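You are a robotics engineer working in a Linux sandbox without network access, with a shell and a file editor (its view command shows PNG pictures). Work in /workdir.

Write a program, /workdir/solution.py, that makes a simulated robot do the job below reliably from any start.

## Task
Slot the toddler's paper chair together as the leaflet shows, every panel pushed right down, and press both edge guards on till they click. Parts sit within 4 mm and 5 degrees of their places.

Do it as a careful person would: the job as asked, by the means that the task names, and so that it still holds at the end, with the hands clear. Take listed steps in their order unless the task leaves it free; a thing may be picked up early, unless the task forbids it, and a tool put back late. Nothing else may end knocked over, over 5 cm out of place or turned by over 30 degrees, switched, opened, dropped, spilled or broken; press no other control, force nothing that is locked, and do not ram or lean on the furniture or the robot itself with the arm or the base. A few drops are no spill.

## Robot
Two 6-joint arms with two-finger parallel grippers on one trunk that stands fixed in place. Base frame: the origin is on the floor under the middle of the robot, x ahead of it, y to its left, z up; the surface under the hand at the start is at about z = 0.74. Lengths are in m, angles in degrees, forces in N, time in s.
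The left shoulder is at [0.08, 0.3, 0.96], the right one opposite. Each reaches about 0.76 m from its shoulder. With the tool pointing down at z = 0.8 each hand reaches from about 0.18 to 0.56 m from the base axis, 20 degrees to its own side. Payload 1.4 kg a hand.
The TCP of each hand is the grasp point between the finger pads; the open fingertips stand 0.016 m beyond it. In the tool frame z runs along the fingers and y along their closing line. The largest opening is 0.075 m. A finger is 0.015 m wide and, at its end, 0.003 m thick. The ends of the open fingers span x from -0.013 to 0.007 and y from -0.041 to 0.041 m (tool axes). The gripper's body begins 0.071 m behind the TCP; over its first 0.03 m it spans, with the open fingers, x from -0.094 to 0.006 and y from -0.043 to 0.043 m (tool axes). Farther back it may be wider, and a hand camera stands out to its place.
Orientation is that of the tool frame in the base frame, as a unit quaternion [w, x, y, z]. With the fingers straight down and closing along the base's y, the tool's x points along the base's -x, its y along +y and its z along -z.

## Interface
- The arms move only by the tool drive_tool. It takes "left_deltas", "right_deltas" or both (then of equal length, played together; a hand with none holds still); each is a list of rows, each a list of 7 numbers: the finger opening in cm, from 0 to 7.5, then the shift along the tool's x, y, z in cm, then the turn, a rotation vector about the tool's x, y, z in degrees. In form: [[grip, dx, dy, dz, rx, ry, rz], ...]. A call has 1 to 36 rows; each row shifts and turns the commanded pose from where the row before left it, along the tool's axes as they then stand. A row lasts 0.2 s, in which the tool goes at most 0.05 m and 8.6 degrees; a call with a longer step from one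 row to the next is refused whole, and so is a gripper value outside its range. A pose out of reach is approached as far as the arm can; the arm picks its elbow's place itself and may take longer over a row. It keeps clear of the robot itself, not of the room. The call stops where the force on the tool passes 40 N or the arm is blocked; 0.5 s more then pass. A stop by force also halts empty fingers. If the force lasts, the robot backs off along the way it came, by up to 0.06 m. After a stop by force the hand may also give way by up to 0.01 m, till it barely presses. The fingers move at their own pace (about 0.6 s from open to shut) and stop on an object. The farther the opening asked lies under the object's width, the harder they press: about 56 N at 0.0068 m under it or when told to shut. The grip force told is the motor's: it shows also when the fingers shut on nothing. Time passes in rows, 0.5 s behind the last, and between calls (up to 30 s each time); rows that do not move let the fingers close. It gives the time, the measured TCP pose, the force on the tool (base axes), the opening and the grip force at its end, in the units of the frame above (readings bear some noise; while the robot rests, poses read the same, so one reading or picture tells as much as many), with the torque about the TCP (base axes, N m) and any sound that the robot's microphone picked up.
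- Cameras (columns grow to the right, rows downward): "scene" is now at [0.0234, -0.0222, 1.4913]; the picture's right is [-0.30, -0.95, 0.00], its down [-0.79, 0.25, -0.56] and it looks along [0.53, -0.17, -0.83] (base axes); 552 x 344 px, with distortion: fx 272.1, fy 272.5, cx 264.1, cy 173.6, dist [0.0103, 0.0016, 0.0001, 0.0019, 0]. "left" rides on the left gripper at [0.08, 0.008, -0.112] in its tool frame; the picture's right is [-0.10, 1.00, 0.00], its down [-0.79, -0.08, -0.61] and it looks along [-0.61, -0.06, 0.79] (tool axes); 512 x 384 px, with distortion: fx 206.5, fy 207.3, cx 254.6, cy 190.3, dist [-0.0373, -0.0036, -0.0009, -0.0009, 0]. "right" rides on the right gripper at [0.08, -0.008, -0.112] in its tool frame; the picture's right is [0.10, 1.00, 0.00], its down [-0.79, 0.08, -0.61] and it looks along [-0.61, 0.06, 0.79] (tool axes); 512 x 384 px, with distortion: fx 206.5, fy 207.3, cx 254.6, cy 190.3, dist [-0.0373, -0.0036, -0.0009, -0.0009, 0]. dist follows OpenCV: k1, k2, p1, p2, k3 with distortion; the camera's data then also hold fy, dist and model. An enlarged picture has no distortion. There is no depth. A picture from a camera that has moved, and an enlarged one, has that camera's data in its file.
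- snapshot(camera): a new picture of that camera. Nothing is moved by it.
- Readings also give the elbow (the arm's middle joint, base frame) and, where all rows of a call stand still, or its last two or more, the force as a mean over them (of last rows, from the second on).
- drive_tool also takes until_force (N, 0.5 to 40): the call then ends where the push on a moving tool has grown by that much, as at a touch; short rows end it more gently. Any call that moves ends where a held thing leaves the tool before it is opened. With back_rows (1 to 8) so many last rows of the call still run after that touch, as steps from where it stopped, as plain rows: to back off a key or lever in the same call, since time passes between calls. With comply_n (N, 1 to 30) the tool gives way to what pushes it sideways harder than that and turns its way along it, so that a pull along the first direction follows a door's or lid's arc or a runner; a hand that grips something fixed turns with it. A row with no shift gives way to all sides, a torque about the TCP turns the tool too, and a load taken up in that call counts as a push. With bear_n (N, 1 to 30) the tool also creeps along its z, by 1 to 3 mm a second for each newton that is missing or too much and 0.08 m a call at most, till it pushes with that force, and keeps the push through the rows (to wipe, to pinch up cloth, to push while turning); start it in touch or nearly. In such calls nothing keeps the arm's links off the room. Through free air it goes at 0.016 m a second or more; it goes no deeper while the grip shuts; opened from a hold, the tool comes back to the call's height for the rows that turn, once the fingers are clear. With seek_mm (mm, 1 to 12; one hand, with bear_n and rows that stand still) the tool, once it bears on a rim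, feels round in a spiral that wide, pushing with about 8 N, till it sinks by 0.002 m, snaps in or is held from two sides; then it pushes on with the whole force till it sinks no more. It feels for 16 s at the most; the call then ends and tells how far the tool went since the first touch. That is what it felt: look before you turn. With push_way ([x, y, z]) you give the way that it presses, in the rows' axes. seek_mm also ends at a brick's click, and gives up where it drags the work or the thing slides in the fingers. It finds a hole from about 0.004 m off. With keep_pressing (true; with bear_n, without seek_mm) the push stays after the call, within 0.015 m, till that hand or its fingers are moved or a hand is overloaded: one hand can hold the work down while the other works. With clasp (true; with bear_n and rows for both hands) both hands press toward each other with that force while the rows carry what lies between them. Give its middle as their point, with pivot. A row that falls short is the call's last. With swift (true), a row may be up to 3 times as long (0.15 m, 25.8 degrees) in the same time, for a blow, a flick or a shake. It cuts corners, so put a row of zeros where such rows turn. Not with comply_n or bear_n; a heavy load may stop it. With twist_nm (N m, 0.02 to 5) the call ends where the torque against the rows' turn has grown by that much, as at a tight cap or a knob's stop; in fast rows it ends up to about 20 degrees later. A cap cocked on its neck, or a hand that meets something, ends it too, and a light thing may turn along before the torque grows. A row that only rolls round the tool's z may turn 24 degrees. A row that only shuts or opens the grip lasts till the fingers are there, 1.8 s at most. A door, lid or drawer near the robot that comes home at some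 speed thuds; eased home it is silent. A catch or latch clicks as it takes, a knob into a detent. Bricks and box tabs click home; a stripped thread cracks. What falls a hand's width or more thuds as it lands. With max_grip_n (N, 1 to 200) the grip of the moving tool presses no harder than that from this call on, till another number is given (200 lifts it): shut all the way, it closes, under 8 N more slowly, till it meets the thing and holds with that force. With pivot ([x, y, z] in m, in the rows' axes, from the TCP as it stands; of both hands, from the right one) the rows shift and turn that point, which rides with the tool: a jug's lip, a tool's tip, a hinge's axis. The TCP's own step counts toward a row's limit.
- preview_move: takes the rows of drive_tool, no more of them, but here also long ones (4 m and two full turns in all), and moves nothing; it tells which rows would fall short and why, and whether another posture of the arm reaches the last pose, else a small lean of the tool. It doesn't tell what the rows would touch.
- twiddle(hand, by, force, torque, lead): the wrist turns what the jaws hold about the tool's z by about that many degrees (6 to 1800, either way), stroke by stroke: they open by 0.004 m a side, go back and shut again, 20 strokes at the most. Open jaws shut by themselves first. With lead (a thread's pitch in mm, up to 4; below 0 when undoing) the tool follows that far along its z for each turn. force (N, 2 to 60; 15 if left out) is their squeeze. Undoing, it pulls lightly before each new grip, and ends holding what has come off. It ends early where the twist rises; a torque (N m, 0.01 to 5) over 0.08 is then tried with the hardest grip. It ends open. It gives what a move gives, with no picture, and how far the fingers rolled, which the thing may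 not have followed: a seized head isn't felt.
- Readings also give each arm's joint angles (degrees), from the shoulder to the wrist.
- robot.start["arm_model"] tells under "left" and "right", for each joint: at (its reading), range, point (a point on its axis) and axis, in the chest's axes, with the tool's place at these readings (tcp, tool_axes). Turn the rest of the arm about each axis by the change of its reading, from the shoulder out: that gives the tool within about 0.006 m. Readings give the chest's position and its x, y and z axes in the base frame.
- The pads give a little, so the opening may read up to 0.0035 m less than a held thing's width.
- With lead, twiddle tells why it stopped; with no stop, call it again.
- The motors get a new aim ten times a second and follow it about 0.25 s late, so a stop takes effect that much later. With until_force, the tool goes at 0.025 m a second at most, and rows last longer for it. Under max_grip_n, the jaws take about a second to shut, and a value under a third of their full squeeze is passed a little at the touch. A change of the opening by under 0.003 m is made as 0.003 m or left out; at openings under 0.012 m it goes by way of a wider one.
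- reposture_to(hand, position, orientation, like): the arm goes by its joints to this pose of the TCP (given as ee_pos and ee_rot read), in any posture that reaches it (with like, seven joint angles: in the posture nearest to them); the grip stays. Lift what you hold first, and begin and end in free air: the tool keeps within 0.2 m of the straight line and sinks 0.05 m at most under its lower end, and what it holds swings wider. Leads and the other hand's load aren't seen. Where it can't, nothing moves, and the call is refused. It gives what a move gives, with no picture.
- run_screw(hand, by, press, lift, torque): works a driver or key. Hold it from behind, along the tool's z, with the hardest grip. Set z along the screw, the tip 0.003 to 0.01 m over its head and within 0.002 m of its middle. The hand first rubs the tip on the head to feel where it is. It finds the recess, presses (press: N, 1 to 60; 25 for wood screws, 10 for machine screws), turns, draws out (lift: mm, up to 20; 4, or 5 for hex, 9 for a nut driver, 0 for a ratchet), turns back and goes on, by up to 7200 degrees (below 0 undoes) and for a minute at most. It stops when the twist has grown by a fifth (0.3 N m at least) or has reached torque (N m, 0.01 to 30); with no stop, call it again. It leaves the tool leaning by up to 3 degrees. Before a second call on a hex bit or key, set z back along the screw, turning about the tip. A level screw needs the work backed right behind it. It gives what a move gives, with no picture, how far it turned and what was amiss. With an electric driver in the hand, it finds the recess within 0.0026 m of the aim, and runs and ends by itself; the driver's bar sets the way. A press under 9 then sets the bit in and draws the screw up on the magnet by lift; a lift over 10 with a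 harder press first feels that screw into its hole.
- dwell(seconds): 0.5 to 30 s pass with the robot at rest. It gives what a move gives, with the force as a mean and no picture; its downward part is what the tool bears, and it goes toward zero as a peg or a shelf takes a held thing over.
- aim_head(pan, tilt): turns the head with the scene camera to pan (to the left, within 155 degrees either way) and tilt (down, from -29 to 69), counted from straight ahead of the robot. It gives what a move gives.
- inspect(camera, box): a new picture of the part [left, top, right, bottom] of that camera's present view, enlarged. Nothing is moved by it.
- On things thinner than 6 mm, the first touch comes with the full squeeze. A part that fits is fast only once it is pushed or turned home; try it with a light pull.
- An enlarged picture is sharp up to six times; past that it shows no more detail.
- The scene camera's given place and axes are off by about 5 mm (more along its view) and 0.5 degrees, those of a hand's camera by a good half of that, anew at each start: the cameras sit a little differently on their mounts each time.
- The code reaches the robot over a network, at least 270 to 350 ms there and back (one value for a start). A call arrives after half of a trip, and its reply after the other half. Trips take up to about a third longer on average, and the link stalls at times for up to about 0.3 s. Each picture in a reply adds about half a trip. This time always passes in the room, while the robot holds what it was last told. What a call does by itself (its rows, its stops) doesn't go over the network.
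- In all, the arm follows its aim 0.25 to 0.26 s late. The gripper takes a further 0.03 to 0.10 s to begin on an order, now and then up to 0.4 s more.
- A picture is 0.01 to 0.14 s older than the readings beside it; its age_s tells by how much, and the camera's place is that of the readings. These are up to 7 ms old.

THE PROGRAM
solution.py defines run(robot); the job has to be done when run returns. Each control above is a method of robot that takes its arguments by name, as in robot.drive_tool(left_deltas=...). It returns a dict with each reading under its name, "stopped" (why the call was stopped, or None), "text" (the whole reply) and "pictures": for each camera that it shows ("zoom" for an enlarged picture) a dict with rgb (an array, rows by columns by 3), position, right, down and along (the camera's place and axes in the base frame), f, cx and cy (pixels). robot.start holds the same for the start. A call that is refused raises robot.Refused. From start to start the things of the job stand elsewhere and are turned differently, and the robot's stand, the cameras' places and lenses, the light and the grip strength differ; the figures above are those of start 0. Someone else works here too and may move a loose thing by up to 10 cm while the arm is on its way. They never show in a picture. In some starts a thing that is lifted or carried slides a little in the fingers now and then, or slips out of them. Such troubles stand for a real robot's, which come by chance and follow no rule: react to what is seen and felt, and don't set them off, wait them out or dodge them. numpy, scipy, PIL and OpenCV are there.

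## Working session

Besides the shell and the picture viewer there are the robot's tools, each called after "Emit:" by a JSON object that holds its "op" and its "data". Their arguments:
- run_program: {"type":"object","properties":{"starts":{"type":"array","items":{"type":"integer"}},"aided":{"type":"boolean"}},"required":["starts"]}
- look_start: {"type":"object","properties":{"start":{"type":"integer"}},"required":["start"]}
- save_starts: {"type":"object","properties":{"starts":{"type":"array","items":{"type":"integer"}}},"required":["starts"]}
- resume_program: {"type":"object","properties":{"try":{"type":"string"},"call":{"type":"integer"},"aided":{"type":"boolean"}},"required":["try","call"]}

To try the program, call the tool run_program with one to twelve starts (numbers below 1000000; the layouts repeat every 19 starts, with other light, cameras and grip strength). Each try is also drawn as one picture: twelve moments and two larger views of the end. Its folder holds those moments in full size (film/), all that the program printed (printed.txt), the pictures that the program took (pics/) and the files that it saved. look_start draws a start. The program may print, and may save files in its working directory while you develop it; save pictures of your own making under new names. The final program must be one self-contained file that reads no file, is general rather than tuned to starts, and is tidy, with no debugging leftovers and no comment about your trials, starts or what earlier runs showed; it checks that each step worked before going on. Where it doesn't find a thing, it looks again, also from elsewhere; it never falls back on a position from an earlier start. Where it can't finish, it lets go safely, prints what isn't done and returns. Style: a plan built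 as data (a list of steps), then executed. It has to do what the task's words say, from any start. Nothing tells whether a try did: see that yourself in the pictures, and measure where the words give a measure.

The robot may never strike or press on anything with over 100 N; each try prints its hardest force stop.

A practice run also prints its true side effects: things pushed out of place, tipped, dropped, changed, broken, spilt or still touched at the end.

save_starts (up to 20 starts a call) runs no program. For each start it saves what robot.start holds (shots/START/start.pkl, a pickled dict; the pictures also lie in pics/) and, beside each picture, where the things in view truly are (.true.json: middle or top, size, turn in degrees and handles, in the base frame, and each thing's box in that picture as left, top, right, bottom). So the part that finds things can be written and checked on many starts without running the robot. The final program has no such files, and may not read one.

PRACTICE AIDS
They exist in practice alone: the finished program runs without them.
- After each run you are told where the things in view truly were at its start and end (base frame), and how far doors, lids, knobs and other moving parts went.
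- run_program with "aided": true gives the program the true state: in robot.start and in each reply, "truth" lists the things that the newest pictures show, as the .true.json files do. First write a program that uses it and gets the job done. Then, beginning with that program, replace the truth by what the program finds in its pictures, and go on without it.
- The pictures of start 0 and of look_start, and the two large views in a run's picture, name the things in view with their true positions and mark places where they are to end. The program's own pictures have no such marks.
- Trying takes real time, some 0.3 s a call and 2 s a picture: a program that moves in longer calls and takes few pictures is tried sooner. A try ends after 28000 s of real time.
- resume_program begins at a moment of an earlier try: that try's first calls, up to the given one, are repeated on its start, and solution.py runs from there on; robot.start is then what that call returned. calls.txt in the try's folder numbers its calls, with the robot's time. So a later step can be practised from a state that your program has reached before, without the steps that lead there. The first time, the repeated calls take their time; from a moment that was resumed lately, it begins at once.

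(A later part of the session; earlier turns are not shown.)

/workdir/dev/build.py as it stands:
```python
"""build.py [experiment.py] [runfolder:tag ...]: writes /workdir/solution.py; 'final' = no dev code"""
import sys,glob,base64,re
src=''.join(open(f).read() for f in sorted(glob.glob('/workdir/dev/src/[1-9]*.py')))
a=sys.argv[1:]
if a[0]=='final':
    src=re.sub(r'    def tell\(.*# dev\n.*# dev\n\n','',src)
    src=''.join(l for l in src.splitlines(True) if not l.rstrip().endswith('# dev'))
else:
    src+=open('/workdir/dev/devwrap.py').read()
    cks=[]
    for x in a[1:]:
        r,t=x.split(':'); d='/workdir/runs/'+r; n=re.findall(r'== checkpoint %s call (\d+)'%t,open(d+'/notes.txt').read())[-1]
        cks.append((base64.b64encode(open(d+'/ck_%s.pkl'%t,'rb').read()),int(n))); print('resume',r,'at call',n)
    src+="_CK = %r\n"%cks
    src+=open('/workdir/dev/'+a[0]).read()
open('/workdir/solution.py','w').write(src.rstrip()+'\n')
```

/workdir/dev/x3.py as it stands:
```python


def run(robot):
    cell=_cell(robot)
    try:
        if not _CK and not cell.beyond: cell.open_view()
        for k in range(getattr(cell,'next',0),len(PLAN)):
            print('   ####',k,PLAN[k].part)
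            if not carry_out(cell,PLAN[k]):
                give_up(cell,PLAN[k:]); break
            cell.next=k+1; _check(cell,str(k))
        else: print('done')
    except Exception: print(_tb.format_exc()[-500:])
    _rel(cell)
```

View /workdir/pics/m.png

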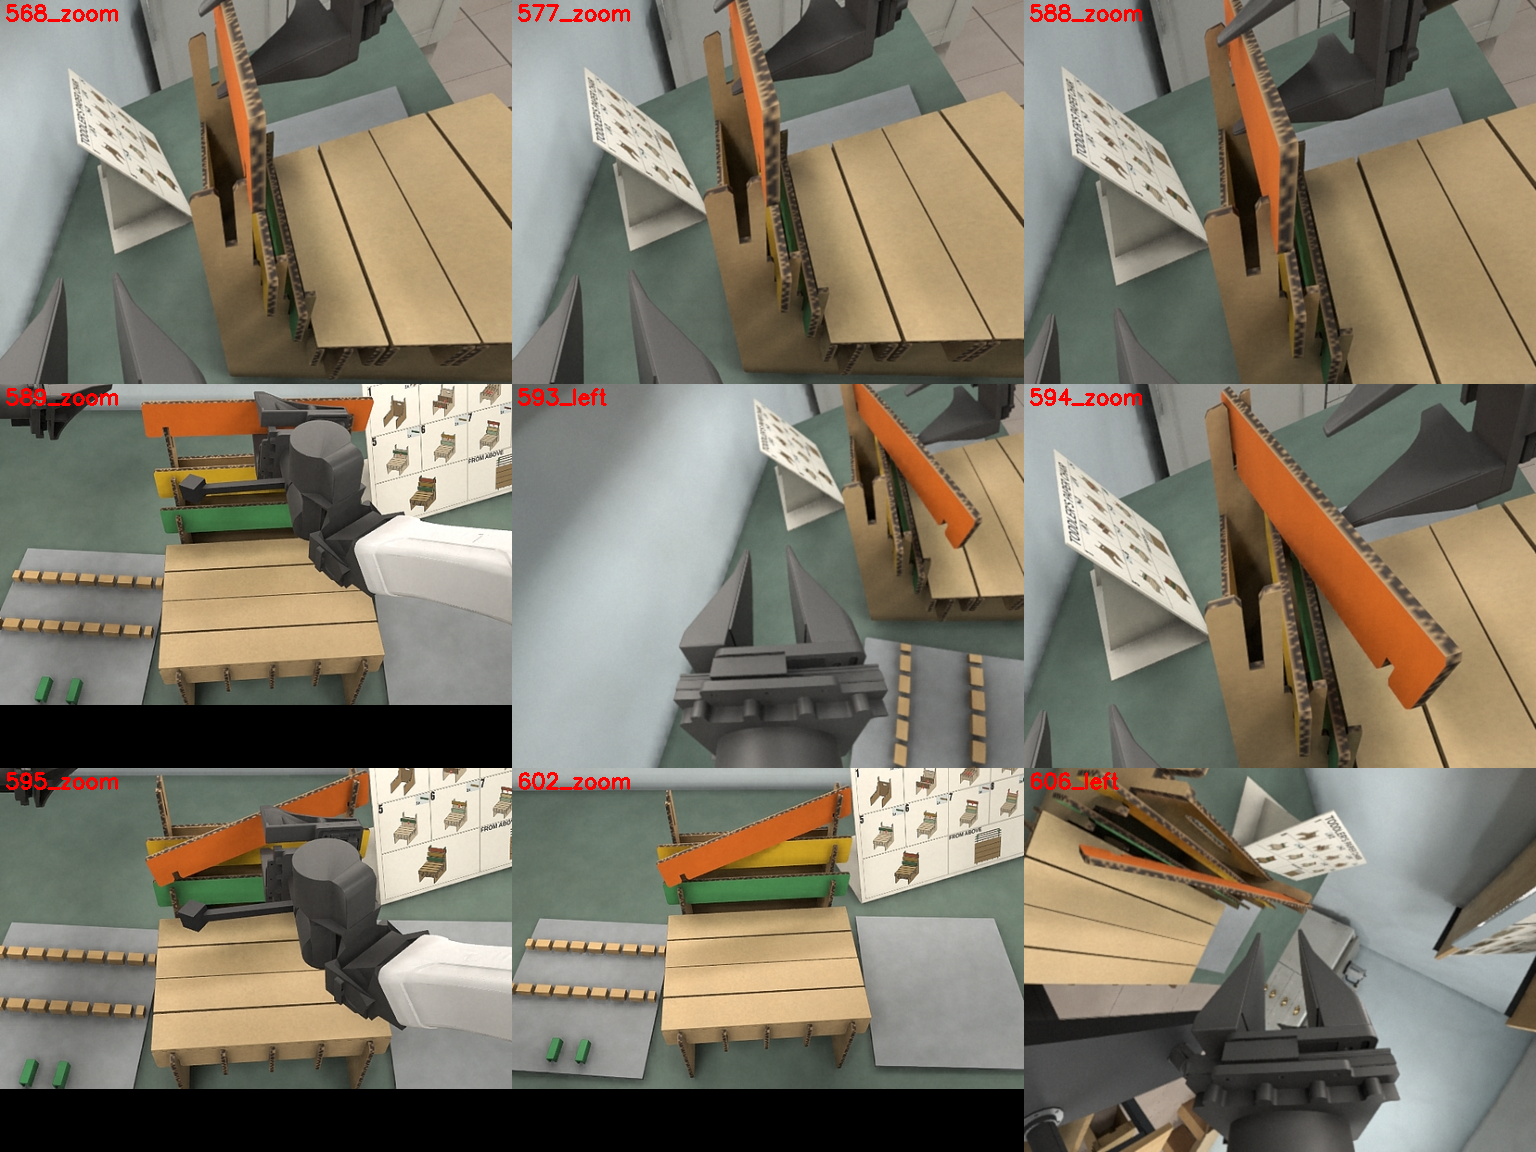

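```bash
cd /workdir/dev; python3 build.py x3.py; df -h /workdir | tail -1
```

```text
/dev/vda        252G   12G   71G  14% /
```

Emit:
{"op": "run_program", "data": {"starts": [195,201,208,210], "aided": true}}

```text
start 195: the program ran to its end; ended at 855 s after 605 calls; force stops 0; side effects: none; picture: runs/029_start195/film.png
truly, at the start (base frame, m): toddler chair frame middle [0.481, 0.047, 0.912], turned -91.0 degrees; slotted cross bar middle [0.474, 0.299, 0.794], turned -14.0 degrees; slotted cross bar middle [0.466, 0.266, 0.794], turned -14.0 degrees; seat rib middle [0.537, 0.388, 0.784], turned -14.0 degrees; seat rib middle [0.529, 0.355, 0.784], turned -14.0 degrees; seat rib middle [0.521, 0.322, 0.784], turned -14.0 degrees; back slat middle [0.514, 0.464, 0.775], turned -14.0 degrees; back slat middle [0.506, 0.431, 0.775], turned -14.0 degrees; back slat middle [0.522, 0.497, 0.775], turned -14.0 degrees; seat channel middle [0.479, -0.132, 0.771], turned 5.0 degrees; seat channel middle [0.49, -0.249, 0.775], turned 0.0 degrees; seat channel middle [0.49, -0.321, 0.775], turned 0.0 degrees; seat channel middle [0.475, -0.438, 0.774], turned -22.0 degrees; edge guard middle [0.361, 0.424, 0.755], turned -159.0 degrees; edge guard middle [0.369, 0.375, 0.757], turned -104.0 degrees; seat board middle [0.49, -0.285, 0.744], turned -90.0 degrees
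truly, at the end (base frame, m): toddler chair frame middle [0.444, 0.046, 0.912], turned -86.0 degrees; slotted cross bar middle [0.335, 0.038, 0.849], turned -86.0 degrees; slotted cross bar middle [0.485, 0.049, 0.849], turned -86.0 degrees; seat rib middle [0.407, 0.103, 0.859], turned 4.0 degrees; seat rib middle [0.411, 0.044, 0.859], turned 4.0 degrees; seat rib middle [0.415, -0.016, 0.859], turned 4.0 degrees; back slat middle [0.514, 0.464, 0.775], turned -14.0 degrees; back slat middle [0.506, 0.431, 0.775], turned -14.0 degrees; back slat middle [0.522, 0.497, 0.775], turned -14.0 degrees; seat channel middle [0.479, -0.132, 0.771], turned 5.0 degrees; seat channel middle [0.436, 0.046, 0.874], turned 93.0 degrees; seat channel middle [0.336, 0.039, 0.874], turned 94.0 degrees; seat channel middle [0.385, 0.043, 0.874], turned 94.0 degrees; edge guard middle [0.361, 0.423, 0.755], turned -167.0 degrees; edge guard middle [0.369, 0.375, 0.757], turned -104.0 degrees
frame: the channel is not found
channel: the channel is not found
channel: no way is found to get hold of the channel
channel: no way is found to get hold of the channel
channel: no way is found to get hold of the channel
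channel: no way is found to get hold of the channel
channel: no way is found to get hold of the channel
channel: no way is found to get hold of the channel
channel: no way is found to get hold of the channel
Not done: channel, green slat, yellow slat, red slat, guard, guard, whole chair
TRUE in place 8 worst 1.4 ; off: [' guard [-56 382  15] 9 90']

start 201: the program ran to its end; ended at 1225 s after 782 calls; force stops 0; side effects: none; picture: runs/029_start201/film.png
truly, at the start (base frame, m): toddler chair frame middle [0.492, -0.004, 0.912], turned -87.0 degrees; slotted cross bar middle [0.441, 0.235, 0.794], turned -4.0 degrees; slotted cross bar middle [0.438, 0.201, 0.794], turned -4.0 degrees; seat rib middle [0.487, 0.334, 0.784], turned -4.0 degrees; seat rib middle [0.485, 0.3, 0.784], turned -4.0 degrees; seat rib middle [0.483, 0.266, 0.784], turned -4.0 degrees; back slat middle [0.452, 0.404, 0.775], turned -4.0 degrees; back slat middle [0.449, 0.37, 0.775], turned -4.0 degrees; back slat middle [0.454, 0.438, 0.775], turned -4.0 degrees; seat channel middle [0.459, -0.224, 0.775], turned -1.0 degrees; seat channel middle [0.457, -0.296, 0.775], turned -1.0 degrees; seat channel middle [0.455, -0.368, 0.775], turned -1.0 degrees; seat channel middle [0.454, -0.44, 0.775], turned -1.0 degrees; edge guard middle [0.327, 0.34, 0.757], turned -94.0 degrees; edge guard middle [0.324, 0.292, 0.757], turned -94.0 degrees; panel stand middle [0.446, 0.319, 0.752], turned -94.0 degrees
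truly, at the end (base frame, m): toddler chair frame middle [0.43, 0.003, 0.912], turned -86.0 degrees; seat rib middle [0.393, 0.061, 0.859], turned 4.0 degrees; seat rib middle [0.397, 0.002, 0.859], turned 4.0 degrees; seat rib middle [0.401, -0.059, 0.859], turned 4.0 degrees; back slat middle [0.513, 0.008, 0.936], turned -86.0 degrees; back slat middle [0.535, 0.01, 0.99], turned -86.0 degrees; back slat middle [0.557, 0.011, 1.044], turned -86.0 degrees; seat channel middle [0.322, -0.004, 0.874], turned 94.0 degrees; seat channel middle [0.373, 0.0, 0.874], turned 94.0 degrees; seat channel middle [0.421, 0.003, 0.874], turned 94.0 degrees; seat channel middle [0.472, 0.006, 0.874], turned 94.0 degrees; edge guard middle [0.553, 0.131, 1.081], turned 94.0 degrees; edge guard middle [0.57, -0.108, 1.081], turned -86.0 degrees; panel stand middle [0.446, 0.319, 0.752], turned -94.0 degrees; orange t-shirt middle [0.571, 0.718, 0.776], its own corners (two of the hem, then the upper outer ends) [[0.575, 0.639, 0.745], [0.567, 0.711, 0.745], [0.669, 0.767, 0.745], [0.494, 0.663, 0.745]], the middle of its top edge [0.593, 0.802, 0.749], 20% lying open
done
TRUE in place 12 worst 1.8 ; off: []

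start 208: the program ran to its end; ended at 1550 s after 885 calls; force stops 0; side effects: none; picture: runs/029_start208/film.png
truly, at the start (base frame, m): toddler chair frame middle [0.431, 0.017, 0.912], turned -96.0 degrees; slotted cross bar middle [0.461, 0.235, 0.794], turned -1.0 degrees; slotted cross bar middle [0.46, 0.201, 0.794], turned -1.0 degrees; seat rib middle [0.504, 0.336, 0.784], turned -1.0 degrees; seat rib middle [0.503, 0.302, 0.784], turned -1.0 degrees; seat rib middle [0.502, 0.268, 0.784], turned -1.0 degrees; back slat middle [0.465, 0.405, 0.775], turned -1.0 degrees; back slat middle [0.464, 0.371, 0.775], turned -1.0 degrees; back slat middle [0.466, 0.439, 0.775], turned -1.0 degrees; seat channel middle [0.461, -0.22, 0.775], turned -4.0 degrees; seat channel middle [0.456, -0.292, 0.775], turned -4.0 degrees; seat channel middle [0.45, -0.363, 0.775], turned -4.0 degrees; seat channel middle [0.394, -0.434, 0.775], turned 175.0 degrees; edge guard middle [0.344, 0.336, 0.757], turned -91.0 degrees; edge guard middle [0.329, 0.297, 0.755], turned 82.0 degrees; seat board middle [0.453, -0.328, 0.744], turned -94.0 degrees
truly, at the end (base frame, m): toddler chair frame middle [0.422, 0.016, 0.912], turned -93.0 degrees; seat rib middle [0.392, 0.077, 0.859], turned -3.0 degrees; seat rib middle [0.388, 0.018, 0.859], turned -3.0 degrees; seat rib middle [0.385, -0.042, 0.859], turned -3.0 degrees; back slat middle [0.504, 0.01, 0.936], turned -93.0 degrees; back slat middle [0.526, 0.009, 0.99], turned -93.0 degrees; back slat middle [0.548, 0.009, 1.044], turned 87.0 degrees; seat channel middle [0.314, 0.022, 0.874], turned 87.0 degrees; seat channel middle [0.364, 0.019, 0.874], turned 87.0 degrees; seat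 channel middle [0.413, 0.017, 0.874], turned 87.0 degrees; seat channel middle [0.462, 0.013, 0.874], turned -93.0 degrees; edge guard middle [0.559, 0.129, 1.081], turned -93.0 degrees; edge guard middle [0.546, -0.111, 1.081], turned 88.0 degrees; orange t-shirt middle [0.571, 0.718, 0.776], its own corners (two of the hem, then the upper outer ends) [[0.575, 0.639, 0.745], [0.567, 0.711, 0.745], [0.669, 0.767, 0.745], [0.494, 0.663, 0.745]], the middle of its top edge [0.593, 0.802, 0.749], 20% lying open
red slat: the red slat is not seen over its slots
red slat: the red slat is not seen over its slots
red slat: the red slat is not seen right down in its slots
red slat: the red slat is not found
guard: the right arm cannot reach there
done
TRUE in place 12 worst 2.1 ; off: []

start 210: the program ran to its end; ended at 1384 s after 875 calls; force stops 0; side effects: none; picture: runs/029_start210/film.png
truly, at the start (base frame, m): toddler chair frame middle [0.572, -0.097, 0.912], turned -111.0 degrees; slotted cross bar middle [0.54, 0.154, 0.794], turned -3.0 degrees; slotted cross bar middle [0.538, 0.12, 0.794], turned -3.0 degrees; seat rib middle [0.586, 0.254, 0.784], turned -3.0 degrees; seat rib middle [0.584, 0.22, 0.784], turned -3.0 degrees; seat rib middle [0.582, 0.186, 0.784], turned -3.0 degrees; back slat middle [0.55, 0.324, 0.775], turned -3.0 degrees; back slat middle [0.548, 0.29, 0.775], turned -3.0 degrees; back slat middle [0.552, 0.358, 0.775], turned -3.0 degrees; seat channel middle [0.548, -0.308, 0.771], turned 2.0 degrees; seat channel middle [0.564, -0.415, 0.775], turned -1.0 degrees; seat channel middle [0.563, -0.487, 0.775], turned -1.0 degrees; seat channel middle [0.562, -0.559, 0.775], turned -1.0 degrees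; edge guard middle [0.426, 0.259, 0.757], turned -93.0 degrees; edge guard middle [0.423, 0.211, 0.757], turned -93.0 degrees; panel stand middle [0.545, 0.239, 0.752], turned -93.0 degrees
truly, at the end (base frame, m): toddler chair frame middle [0.477, -0.081, 0.912], turned -99.0 degrees; seat rib middle [0.455, -0.016, 0.859], turned -10.0 degrees; seat rib middle [0.445, -0.075, 0.859], turned -10.0 degrees; seat rib middle [0.435, -0.134, 0.859], turned -10.0 degrees; back slat middle [0.561, -0.095, 0.936], turned -99.0 degrees; back slat middle [0.582, -0.099, 0.99], turned -99.0 degrees; back slat middle [0.604, -0.102, 1.044], turned -99.0 degrees; seat channel middle [0.371, -0.063, 0.874], turned 81.0 degrees; seat channel middle [0.42, -0.071, 0.874], turned 80.0 degrees; seat channel middle [0.469, -0.08, 0.874], turned 80.0 degrees; seat channel middle [0.518, -0.088, 0.874], turned 80.0 degrees; edge guard middle [0.627, 0.016, 1.081], turned -98.0 degrees; edge guard middle [0.587, -0.221, 1.081], turned -100.0 degrees
rear bar: the frame is not where it was
guard: the guard slipped out of the left hand
done
TRUE in place 12 worst 1.8 ; off: []
```

```bash
cd /workdir; cp dev/final_027.py solution.py; sed -n '/#### 13/,/#### 14/p' runs/029_start208/notes.txt | cut -c1-165 | grep -v "found frame\|found stand\|guesses" | head -70; echo ======; sed -n '/#### 13/,/#### 14/p' runs/029_start201/notes.txt | cut -c1-165 | grep -v guesses | tail -28
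```

```text
   #### 13 red slat
   edge grip 12.0
   meeting left 0 -30 [0.34 0.06 1.  ] first [-90.   0.  12.] [ 0.42  0.   -0.91] 6 3.2 second [ 0. -4.  0.] [ 0.    1.   -0.09] True 35
obs 464 l hand -0.9 -2.2 0.3 0.3 -0.1 0.2 | hold  | all 0.90/618 0.89/512 part 0.83/78 0.78/112 | fr -0.4 -0.3
obs 468 l hand -0.4 0.0 0.1 0.0 -0.0 -0.1 | hold  | all 0.87/576 0.90/508 part 0.81/72 0.79/107 | fr -0.2 -0.1
obs 473 l hand 0.5 -0.1 0.6 0.0 0.0 -0.1 | hold 0.5 0.0 -0.4 0.0 -0.1 -0.0 | all 0.89/594 0.93/325 part 0.82/33 0.86/104 | fr 0.3 -0.5 
   meeting left 0 -30 [0.34 0.06 1.  ] first [-90.   0.  12.] [ 0.43 -0.   -0.9 ] 6 3.2 second [ 0. -4.  0.] [ 0.    1.   -0.09] True 36
obs 476 l hand 0.7 0.1 -0.5 0.0 -0.1 0.0 | hold -0.3 -0.0 0.5 -0.0 0.3 -0.1 | all 0.83/1044 0.84/508 part 0.75/32 0.91/75 | fr 0.2 1.0 -
obs 479 r hand -0.5 -0.0 -0.4 0.1 -0.1 0.0 | hold  | all 0.78/404 0.85/410 part 0.95/58 0.92/75 | fr -0.1 -0.1
obs 484 r hand 0.6 -0.0 0.4 -0.1 0.0 0.0 | hold  | all 0.77/381 0.82/400 part 0.97/58 0.89/70 | fr 0.1 0.0 -
   watch left [ -8. 182. 134.] [-14.  47.  42.  66.  29. 101.] 1.6 20
obs 494 l hand 7.0 -4.1 1.5 -0.6 0.9 -0.3 | hold  | all 0.83/1878 0.86/1024 part 0.47/34 0.03/69 | fr 0.2 -0.1 
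   measured 0.58 ['0.50/18', '0.62/24', '0.59/64']
obs 499 l hand 0.1 -0.5 0.2 -0.0 -0.0 -0.0 | hold  | all 0.81/1887 0.91/1009 part 0.37/41 0.74/65 | fr -0.2 0.0 
   measured 0.51 ['0.40/15', '0.35/26', '0.61/66']
red slat: the red slat is not seen over its slots
   watch left [ -8. 182. 134.] [-15.  44.  47.  63.  30. 100.] 1.6 20
obs 511 l hand -0.3 -0.3 -0.6 0.0 -0.1 -0.0 | hold  | all 0.83/1876 0.88/1066 part 0.50/10 0.12/60 | fr -0.2 0.1 
   measured 0.54 ['1.00/2', '0.57/7', '0.52/60']
red slat: the red slat is not seen over its slots
   watch left [ -8. 182. 134.] [-15.  44.  48.  63.  30. 100.] 1.6 20
obs 523 l hand -0.2 -0.3 -0.2 0.0 -0.0 -0.1 | hold  | all 0.84/1864 0.91/1052 part 0.46/13 0.65/63 | fr -0.0 0.1 
   measured 0.77 ['1.00/4', '0.50/8', '0.78/65']
obs 529 l hand 0.2 -0.0 -0.1 0.0 0.0 -0.0 | hold  | all 0.82/1849 0.88/1018 part 0.41/56 0.37/67 | fr -0.1 -0.1
   measured 0.77 ['0.92/12', '0.60/20', '0.79/66']
   lowered 72 [ 0.4 -0.  74.8  0.1  0.3  0.1]
   lowered 52 [-1.4 -1.  55.8  0.6  0.6  0.2]
   lowered 36 [-0.   0.8 43.4  0.9  0.8 -0.1]
   lowered 36 [ 0.2  0.8 42.1  1.   1.2 -0. ]
   lowered 19 [-1.6 -0.1 38.3  2.3  2.6  0. ]
obs 538 l hand 0.8 -0.1 -0.5 0.1 -0.0 0.0 | hold  | all 0.79/1714 0.87/964 part 0.44/70 0.23/69 | fr 0.7 -0.7 
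   measured 0.83 ['0.84/25', '0.77/39', '0.87/69']
   over notches [ 0.4 -2.2 41.5  3.   4.1  0.8]
   drawn [-10.   -3.1  -1.8] 4
obs 544 l hand 0.2 -0.6 -1.1 0.1 0.1 -0.1 | hold  | all 0.75/1390 0.84/862 part 0.27/113 0.20/74 | fr -23.9 -2.
   measured 0.64 ['0.67/24', '0.31/36', '0.76/94']
   seated 0.64 [ 0.3  1.1 36.5 -0.4  2.9 -0.2]
   drawn [-16.2   0.2 -15.5] 7
obs 549 l hand -0.3 0.0 0.4 -0.0 -0.0 -0.0 | hold  | all 0.75/1537 0.81/974 part 0.25/118 0.27/100 | fr -0.0 -0.1
   measured 0.31 ['0.25/48', '0.23/73', '0.41/90']
   seated 0.31 [ -0.1   0.  -11.6  -0.2   3.7  -0.2]
red slat: the red slat is not seen right down in its slots
   glimpsed red slat 1 [ 0.656 -0.033  1.083]
   glimpsed red slat 7 [0.574 0.004 1.056]
   watch left [-31. 203. 190.] [  22.   21.   49.   59.   65. -102.] 3.6 20
obs 565 l hand 0.4 -0.5 1.2 0.3 0.2 -0.0 | hold  | all 0.70/724 0.60/328 part 0.00/0 0.00/0 | fr -0.4 0.0 
   glimpsed red slat -1 [ 0.921 -0.077  0.763]
   watch left [-56. 220. 321.] [  19.   -6.  111.   23.   56. -106.] 7.9 20
obs 574 l hand 3.0 -5.6 -1.1 0.5 0.4 -0.1 | hold  | all 0.78/855 0.86/384 part 0.00/0 0.00/0 | fr -0.5 0.1 
red slat: the red slat is not found
   glimpsed red slat 1 [ 0.639 -0.034  1.134]
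   glimpsed red slat 18 [ 0.537 -0.012  1.086]
   watch left [-31. 154. 208.] [  29.    7.   68.   37.   57. -106.] 7.9 20
obs 588 l hand -4.1 0.2 -1.4 0.2 -0.1 0.3 | hold  | all 0.69/441 0.62/335 part 0.00/0 0.00/0 | fr -0.5 -0.1
   fallen red slat 39 0.85/126 [0.53  0.013 1.086] -87 [-0.11  0.09  0.99]
   edge grip 12.0
   meeting left 0 180 [0.34 0.   1.06] first [60. -7.  0.] [0. 1. 0.] 52 5.3 second [1. 4. 0.] [-0.17 -0.98 -0.09] True 40
obs 592 l hand 2.9 -1.0 -1.4 -0.5 0.2 1.0 | hold  | all 0.93/230 0.81/300 part 1.00/47 0.86/109 | fr 0.0 0.0 0
obs 596 l hand -0.8 0.4 -1.2 -0.2 -0.2 -0.1 | hold  | all 0.96/199 0.80/278 part 1.00/43 0.85/103 | fr -0.1 0.1 
obs 606 l hand -0.6 -0.1 -0.3 -0.0 -0.2 -0.2 | hold  | all 0.86/188 0.78/237 part 1.00/43 0.82/83 | fr 0.0 -0.0 
obs 610 l hand 6.3 -8.0 1.2 0.9 2.1 0.1 | hold 5.7 -1.5 -5.9 0.1 0.2 -1.0 | all 0.89/111 0.23/30 part 0.54/46 0.95/82 | fr 2.5 1.5 0
   meeting left 0 180 [0.34 0.   1.06] first [ 55. -13.  -2.] [-0.01  1.    0.01] 52 5.3 second [1. 4. 0.] [-0.17 -0.98 -0.09] True 40
obs 613 l hand -5.0 -8.6 -7.2 0.8 -0.8 -0.2 | hold -3.6 0.8 5.2 -0.1 -0.5 0.6 | all 0.95/95 0.88/714 part 0.95/39 0.83/72 | fr 8.4 -2.0 
obs 616 r hand 2.2 1.6 2.1 0.1 -0.0 0.1 | hold  | all 0.79/545 0.85/729 part 0.97/61 0.81/73 | fr -0.1 -0.3
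obs 620 r hand -0.0 -0.3 0.0 -0.0 -0.1 -0.1 | hold  | all 0.80/522 0.85/670 part 0.95/59 0.81/73 | fr -0.1 -0.1
   watch left [-33. 188.  95.] [ -1.  -2. 101.   9.  25. -96.] 1.4 20
obs 630 l hand -0.6 0.4 4.3 0.2 -0.6 -0.6 | hold  | all 0.70/1055 0.84/1089 part 0.30/77 0.14/73 | fr 0.2 -0.2 
   measured 0.84 ['0.69/16', '0.56/16', '0.95/59']
obs 637 l hand 0.1 0.3 -0.3 0.0 0.0 -0.1 | hold  | all 0.67/1080 0.87/1065 part 0.36/137 0.67/58 | fr -0.2 -0.1
   measured 0.88 ['0.71/45', '0.91/74', '0.98/56']
======
   meeting left 0 -30 [0.34 0.06 1.  ] first [-90.   0.  12.] [ 0.42 -0.   -0.91] 6 3.2 second [ 0. -4.  0.] [ 0.    1.   -0.09] True 35
obs 505 l hand 0.2 1.0 0.5 0.2 -0.0 -0.0 | hold -0.1 -0.6 0.0 -0.1 0.1 0.0 | all 0.79/1017 0.84/551 part 0.83/35 0.95/73 | fr -0.8 2.0 
obs 508 r hand -1.3 -0.1 -0.0 0.1 -0.2 0.1 | hold  | all 0.82/392 0.84/471 part 0.97/58 0.96/78 | fr -0.1 0.1 
obs 512 r hand -0.4 -0.5 0.0 0.0 -0.1 -0.1 | hold  | all 0.83/385 0.83/434 part 0.97/59 0.96/74 | fr -0.0 0.0 
   watch left [ -3. 164. 112.] [-10.  37.  65.  33.  22. 107.] 1.0 20
obs 525 l hand 7.1 -2.8 6.6 -0.2 -0.2 -0.7 | hold  | all 0.75/1607 0.86/1090 part 0.40/42 0.02/63 | fr -0.0 0.0 
   measured 0.69 ['0.56/18', '0.43/28', '0.85/59']
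obs 530 l hand 0.2 -0.2 -0.0 0.0 -0.0 -0.0 | hold  | all 0.71/1604 0.89/1054 part 0.06/48 0.56/64 | fr 0.0 0.2 0
   measured 0.61 ['0.40/20', '0.35/34', '0.81/64']
   lowered 72 [ 0.5 -1.6 75.5  0.5  0.4 -0.1]
   lowered 69 [ 1.7 -0.2 72.8  0.4 -0.  -0.1]
   lowered 52 [-0.4 -1.  53.4 -0.1 -0.1  0.1]
   lowered 36 [-0.5 -1.  43.3  1.   0.4  0.1]
   lowered 36 [-0.1 -0.4 43.   1.1  0.3  0.1]
obs 543 l hand -0.2 0.1 0.6 -0.1 -0.0 -0.0 | hold  | all 0.69/1572 0.90/1022 part 0.31/81 0.78/65 | fr -0.0 -0.4
   measured 0.76 ['0.85/27', '0.82/45', '0.69/67']
   lowered 56 [ 1.  -0.5 58.9 -0.1  0.  -0.1]
   lowered 36 [-0.2  0.5 41.7  0.7  0.2  0.2]
   lowered 19 [ 1.5  0.7 16.  -0.3 -0.2  0.1]
obs 553 l hand 0.4 -0.5 -0.7 0.1 -0.0 -0.0 | hold  | all 0.70/1166 0.86/1001 part 0.24/105 0.66/68 | fr -0.8 -0.1
   measured 0.72 ['0.57/44', '0.65/57', '0.89/66']
   over notches [ 1.4 -0.6 19.   1.8  0.2  0.1]
   drawn [-14.3  -1.4  -8.8] 3
obs 559 l hand -0.4 -0.0 0.6 -0.0 -0.1 0.1 | hold  | all 0.71/1396 0.87/963 part 0.41/142 0.86/90 | fr -0.4 -0.2
   measured 0.84 ['0.81/62', '0.82/78', '0.88/90']
   seated 0.84 [ 1.1 -1.   0.5 -0.4  0.1  0. ]
== checkpoint 13 call 559 clock 811.6 11:49:43
   #### 14 guard
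```

```bash
cd /workdir/dev; sed -n 55,342p src/30_vision.py
```

```text
            r, g, b = cv2.split(self.tones)
            unlike = ((r - g - warm) / warm_off) ** 2 + ((g - b - pale) / pale_off) ** 2
            self.maps[colour] = np.exp(-0.5 * unlike ** 2)
        return self.maps[colour]

    def blank(self, colour, bodies, z):
        """Takes out of a colour's map what the bodies cover of a level."""
        pixels = np.argwhere(self.colour_map(colour) > 0.02)[:, ::-1]
        columns, rows = pixels[hidden(self.on_level(pixels, z), self.T[:3, 3], bodies)].T
        self.maps[colour][rows, columns] = 0

    def at(self, layer, points):
        pixels = np.clip(self.project(points) + 0.5, 0, self.size - 1).astype(int)
        return layer[pixels[..., 1], pixels[..., 0]]

    def colour_at(self, colour, points):
        return self.at(self.colour_map(colour), points)

    def edge_maps(self, blur):
        """For each direction, how strongly the picture shows an edge that runs that way."""
        if 0 not in self.maps:
            gx, gy = (cv2.Sobel(self.tones, cv2.CV_32F, *d, scale=1 / 8) for d in ((1, 0), (0, 1)))
            layers = []
            for angle in np.arange(DIRECTIONS) * np.pi / DIRECTIONS:
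                c, s = np.cos(angle), np.sin(angle)
                line = cv2.warpAffine(np.outer(np.arange(9) == 4, np.ones(9)).astype(np.float32),
                                      cv2.getRotationMatrix2D((4, 4), -angle / DEG, 1), (9, 9))
                step = cv2.filter2D(cv2.addWeighted(gy, c, gx, -s, 0), -1, line / line.sum())
                step = np.sqrt(cv2.transform(step * step, np.ones((1, 3))))
                layers.append(step * step / (step * step + 0.04 ** 2))
            layers = np.array(layers)
            self.maps[0] = layers - 0.7 * layers.mean(0)
        if blur not in self.maps:
            self.maps[blur] = np.array([np.pad(cv2.GaussianBlur(m, (0, 0), blur)[1:-1, 1:-1], 1) for m in self.maps[0]])
        return self.maps[blur]

    def profiles(self, pixels, halves, reach):
        """Edge strength across each piece of edge, in half pixels from -reach to reach."""
        normals = unit(halves) @ [[0, 1], [-1, 0]]
        steps = np.arange(-reach - 1.5, reach + 1.6, 0.5)
        grid = (pixels[:, None, None] + normals[:, None, None] * steps[:, None, None]
                + halves[:, None, None] * np.linspace(-1, 1, 7)[:, None])
        grid = grid.reshape(len(pixels), -1, 2).astype(np.float32)
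        strips = cv2.remap(self.tones, grid, None, cv2.INTER_LINEAR, borderMode=cv2.BORDER_REPLICATE)
        strips = strips.reshape(len(pixels), len(steps), 7, 3)
        tone = np.concatenate([strips.mean(2), 1.5 * strips[..., 0].std(2)[..., None]], axis=2)
        return normals, np.linalg.norm(tone[:, 4:] - tone[:, :-4], axis=2) / 2


class Freedom:
    """Bodies and cameras that may have moved together, about a pivot pose, by about sigma."""

    def __init__(self, members, pivot, sigma):
        self.members, self.pivot, self.sigma = list(members), pose(turn_of(pivot), pivot[:3, 3]), sigma
        self.gone, self.home = np.zeros(6), self.pivot

    def move_to(self, pivot):
        self.move(twist(self.pivot, pivot))
        self.gone = twist(self.home, self.pivot)

    def move(self, step):
        motion = moved(self.pivot, step) @ inverse(self.pivot)
        for member in self.members:
            member.T = motion @ member.T
        self.pivot = moved(self.pivot, step)
        self.gone += step

    def sign(self, body, view):
        return (body in self.members) - (view in self.members)


def hidden(points, eye, bodies):
    """Which points have a box of one of the bodies between them and the eye."""
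    result = np.zeros(len(points), bool)

    def crosses(start, ray, length, boxes):
        near, far = np.full((len(start), len(boxes)), body.shape.skin), length[:, None]
        for k in range(3):
            a, b = ((boxes[:, end, k] - start[:, k, None]) / ray[:, k, None] for end in (0, 1))
            near, far = np.maximum(near, np.minimum(a, b)), np.minimum(far, np.maximum(a, b))
        return (near < far).any(1)

    for body in dict.fromkeys(bodies):
        local = inverse(body.T)
        start = apply(local, points)
        ray = apply(local, eye) - start
        length = np.linalg.norm(ray, axis=1)
        ray = ray / length[:, None] + 1e-9
        near = np.flatnonzero(~result & crosses(start, ray, length, body.shape.hull[None]))
        result[near] = crosses(start[near], ray[near], length[near], body.shape.boxes + [[0.2 * MM], [-0.2 * MM]])
    return result


def seen_edges(view, body, bodies, margin=3):
    """Indices of the body's pieces of edge that the view should show."""
    shape, eye = body.shape, view.T[:3, 3]
    points = apply(body.T, shape.middle)
    pixels = view.project(points)
    toward = unit(apply(inverse(body.T), eye) - shape.middle)
    facing = (shape.faces * toward[:, None]).sum(2).max(1) > 0.02
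    ahead = (points - eye) @ view.T[:3, 2] > 0.03
    long = np.linalg.norm(view.project(apply(body.T, shape.middle + shape.half)) - pixels, axis=1) > 0.7
    index = np.flatnonzero(facing & ahead & long & view.holds(pixels, margin))
    return index[~hidden(points[index], eye, list(bodies) + view.covers)]


def edge_score(view, points, angles, blur):
    """Mean edge strength under candidate sets of points (candidates, points, 3)."""
    pixels = np.clip(view.project(points) + 0.5, 0, view.size - 1).astype(int)
    layer = np.round(angles * DIRECTIONS / np.pi).astype(int) % DIRECTIONS
    return view.edge_maps(blur)[layer, pixels[..., 1], pixels[..., 0]].mean(-1)


def search(freedom, views, bodies, others=(), tries=1500):
    """Moves one freedom to where its edges best meet those of the pictures, within about 3 sigma."""
    random = np.random.default_rng(0)
    groups = []
    for view in views:
        parts = [(freedom.sign(b, view), b, seen_edges(view, b, [*bodies, *others]))
                 for b in bodies if freedom.sign(b, view)]
        if sum(len(index) for *_, index in parts) < 12:
            continue
        points = np.vstack([apply(b.T, b.shape.middle[index]) for _, b, index in parts])
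        tips = np.vstack([apply(b.T, (b.shape.middle + b.shape.half)[index]) for _, b, index in parts])
        way = view.project(tips) - view.project(points)
        angles = np.arctan2(way[:, 1], way[:, 0]) % np.pi
        alike = np.cos(2 * (angles[:, None] - angles[None, ::4])) > 0.8
        rarity = 1 / np.sqrt(1 + alike.sum(1))
        pick = random.choice(len(points), min(220, len(points)), replace=False, p=rarity / rarity.sum())
        groups.append((view, parts[0][0], apply(inverse(freedom.pivot), points[pick]), angles[pick]))
    if not groups:
        return

    def score(steps, blur):
        turns = Rotation.from_rotvec(steps[:, 3:]).as_matrix()
        total = -0.004 * (((steps + freedom.gone) / freedom.sigma) ** 2).sum(1)
        for view, sign, points, angles in groups:
            if sign > 0:
                points = points @ turns.transpose(0, 2, 1) + steps[:, None, :3]
            else:
                points = (points - steps[:, None, :3]) @ turns
            total += edge_score(view, apply(freedom.pivot, points), angles, blur) * min(1, len(angles) / 120)
        return total

    steps = random.normal(size=(tries, 6)) * freedom.sigma - freedom.gone
    steps[0] = 0
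    for blur, keep, scatter in ((4, 60, 0.4), (4, 40, 0.25), (2, 25, 0.15), (2, 15, 0.08), (1, 8, 0.04)):
        best = steps[np.argsort(-score(steps, blur))[:keep]]
        children = best[random.integers(keep, size=tries // 3)]
        mixed = (best[random.integers(keep, size=len(children))] - best[random.integers(keep, size=len(children))])
        steps = np.vstack([best, children + random.normal(size=children.shape) * freedom.sigma * scatter * 0.5
                           + mixed * random.random((len(children), 1)) * 0.6])
    freedom.move(steps[score(steps, 1).argmax()])


def refine(freedoms, views, bodies, others=(), reaches=(5, 4, 3, 2, 2, 2)):
    """Least squares on the nearest edges. Returns the freedoms' covariances."""
    sigma = np.concatenate([f.sigma for f in freedoms])
    everything = [*bodies, *others]
    for k, reach in enumerate(reaches):
        if k in (0, 3):
            seen = [(view, body, seen_edges(view, body, everything)) for view in views for body in bodies
                    if any(f.sign(body, view) for f in freedoms)]
        normal = np.diag(sigma ** -2.0)
        right = -np.concatenate([f.gone for f in freedoms]) / sigma ** 2
        for view, body, index in seen:
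            if not len(index):
                continue
            points, normals, offsets, weights = edge_offsets(view, body, index, reach)
            local = (points - view.T[:3, 3]) @ view.T[:3, :3]
            slope = np.c_[normals, -(normals * local[:, :2]).sum(1) / local[:, 2]] * view.f / local[:, 2:]
            slope = slope @ view.T[:3, :3].T
            rows = np.hstack([f.sign(body, view) * np.hstack([slope @ f.pivot[:3, :3], np.cross(
                points - f.pivot[:3, 3], slope) @ f.pivot[:3, :3]]) for f in freedoms])
            weights = weights / (1 + (offsets / (0.35 * reach)) ** 2) / 1.2 ** 2
            normal += rows.T @ (rows * weights[:, None])
            right += rows.T @ (offsets * weights)
        step = np.linalg.solve(normal, right)
        for k, freedom in enumerate(freedoms):
            freedom.move(step[6 * k:6 * k + 6])
    return [np.linalg.inv(normal)[k:k + 6, k:k + 6] for k in range(0, len(sigma), 6)]


def edge_offsets(view, body, index, reach):
    """For pieces of edge: their places, their normals in the picture, how far off the picture's edge is, its weight."""
    points = apply(body.T, body.shape.middle[index])
    pixels = view.project(points)
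    halves = view.project(apply(body.T, (body.shape.middle + body.shape.half)[index])) - pixels
    normals, strength = view.profiles(pixels, halves, reach)
    before, here, after = strength[:, :-2], strength[:, 1:-1], strength[:, 2:]
    steps = np.arange(-reach, reach + 0.1, 0.5)
    clear = here ** 2 / (here ** 2 + 0.04 ** 2) * ((here > before) & (here >= after) & (here > 0.015))
    rows, best = np.arange(len(index)), (clear * np.sqrt(here) * np.exp(-(steps / reach) ** 2)).argmax(1)
    before, here, after = before[rows, best], here[rows, best], after[rows, best]
    peak = 0.25 * (after - before) / np.maximum(2 * here - before - after, 1e-6)
    return points, normals, steps[best] + peak * (clear[rows, best] > 0), clear[rows, best]


def agreement(views, bodies, others, ends_only=False):
    """The share of the bodies' visible edges that the pictures show in their place, and their number."""
    hits = []
    for view, body in itertools.product(views, bodies):
        index = seen_edges(view, body, [body, *(b for b in others if b is not body)])
        index = index[body.shape.at_end[index]] if ends_only else index
        if len(index):
            _, _, offsets, weights = edge_offsets(view, body, index, 3)
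            hits += list((abs(offsets) < 1.1) & (weights > 0.25))
    return (np.mean(hits) if hits else 0.0), len(hits)


def match(freedom, views, bodies, others, widths, enough):
    """Fits one freedom, searching ever more widely till enough of the edges agree. Returns their share.

    A wider search has to do clearly better to be believed.
    """
    best, sigma = None, freedom.sigma
    for width in widths:
        freedom.move_to(freedom.home)
        freedom.sigma = sigma * width
        if width >= 1:
            search(freedom, views, bodies, others, int(1500 * width))
        refine([freedom], views, bodies, others, (3, 2, 2))
        share, count = agreement(views, bodies, [*bodies, *others])
        if best is None or share > best[0] + 0.05 + 3 / max(count, 1):
            best = share, freedom.pivot, freedom.sigma
        if best[0] >= enough:
            break
    freedom.move_to(best[1])
    freedom.sigma = best[2]
    return best[0]


def slide(view, body, others, most=0.015, step=0.5 * MM):
    """Moves a painted board along its length to where its ends and notches best bound the paint in a picture."""
    (low, high), boxes, eye = body.shape.hull, body.shape.boxes, view.T[:3, 3]
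    face = np.sign(apply(inverse(body.T), eye)[1]) * high[1]
    grid = np.array([(x, face, z) for z in np.arange(low[2] + 3 * MM, high[2] - 2 * MM, 2 * MM)
                     for x in np.arange(low[0] - most, high[0] + most, step)])
    inside = ((grid[:, None] >= boxes[:, 0]) & (grid[:, None] <= boxes[:, 1]))[..., ::2].all(2).any(1)
    points = apply(body.T, grid)
    shown = view.holds(view.project(points)) & ~hidden(points, eye, [b for b in others if b is not body] + view.covers)
    if (shown & inside).any():
        hues = np.diff(view.at(view.tones, points))
        unlike = np.linalg.norm(hues - np.median(hues[shown & inside], axis=0), axis=1)
        votes = np.clip((0.24 - unlike) / 0.1, -1, 1) * shown
        count = int(most / step)
        best = max(range(-count, count + 1), key=lambda k: np.roll(inside, k) @ votes - 0.03 * k * k)
        body.T = body.T @ shift(X * best * step)


def sweep(view, bodies, xs, ys, yaws, others=(), plain=None, roll=0.0):
    """Yields distinct poses on a level grid for the first body, with the rest riding on it, the likeliest first.

    They are clear of the others; plain gives points on the body that should all look equally bright.
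    """
    home = [b.T for b in bodies]
    rides = [pose(X * roll) @ inverse(home[0]) @ T for T in home]
    places = np.array(list(itertools.product(xs, ys, [home[0][2, 3]])))
    middle = places.mean(0)
    random, scores = np.random.default_rng(0), []
    for yaw in yaws:
        for body, ride in zip(bodies, rides):
            body.T = pose(Z * yaw, middle) @ ride
        seen = [(b, seen_edges(view, b, bodies, margin=-1000)) for b in bodies]
        points = np.vstack([apply(b.T, b.shape.middle[index]) for b, index in seen])
        way = view.project(np.vstack([apply(b.T, (b.shape.middle + b.shape.half)[index]) for b, index in seen]))
        way -= view.project(points)
        pick = random.permutation(len(points))[:160]
        offsets, count = (places - middle)[:, None], max(8, 48 // len(bodies))
        colour = np.mean([view.colour_at(b.colour, apply(b.T, b.shape.inside[:count]) + offsets).mean(1)
                          for b in bodies], axis=0)
        score, likely = 0.3 * colour, colour > 0.5 * colour.max()
        score[likely] += edge_score(view, points[pick] + offsets[likely], np.arctan2(*way[pick].T[::-1]), 2)
        if plain is not None:
            score[likely] -= view.at(view.tones[..., 1], apply(bodies[0].T, plain) + offsets[likely]).std(1)
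        scores.append(score)
    for body, T in zip(bodies, home):
        body.T = T
    found = []
    for k in np.argsort(-np.ravel(scores))[:4000]:
        T = pose(Z * yaws[k // len(places)], places[k % len(places)])
        inside = apply(T @ rides[0], bodies[0].shape.inside)[None]
        distinct = all((abs(twist(T, other)[[0, 1, 5]]) > [0.06, 0.018, 0.15]).any() for other in found)
        if distinct and clearance(inside, np.zeros(inside.shape[1]), others)[0] > 0:
            found.append(T)
            yield T @ rides[0]
```

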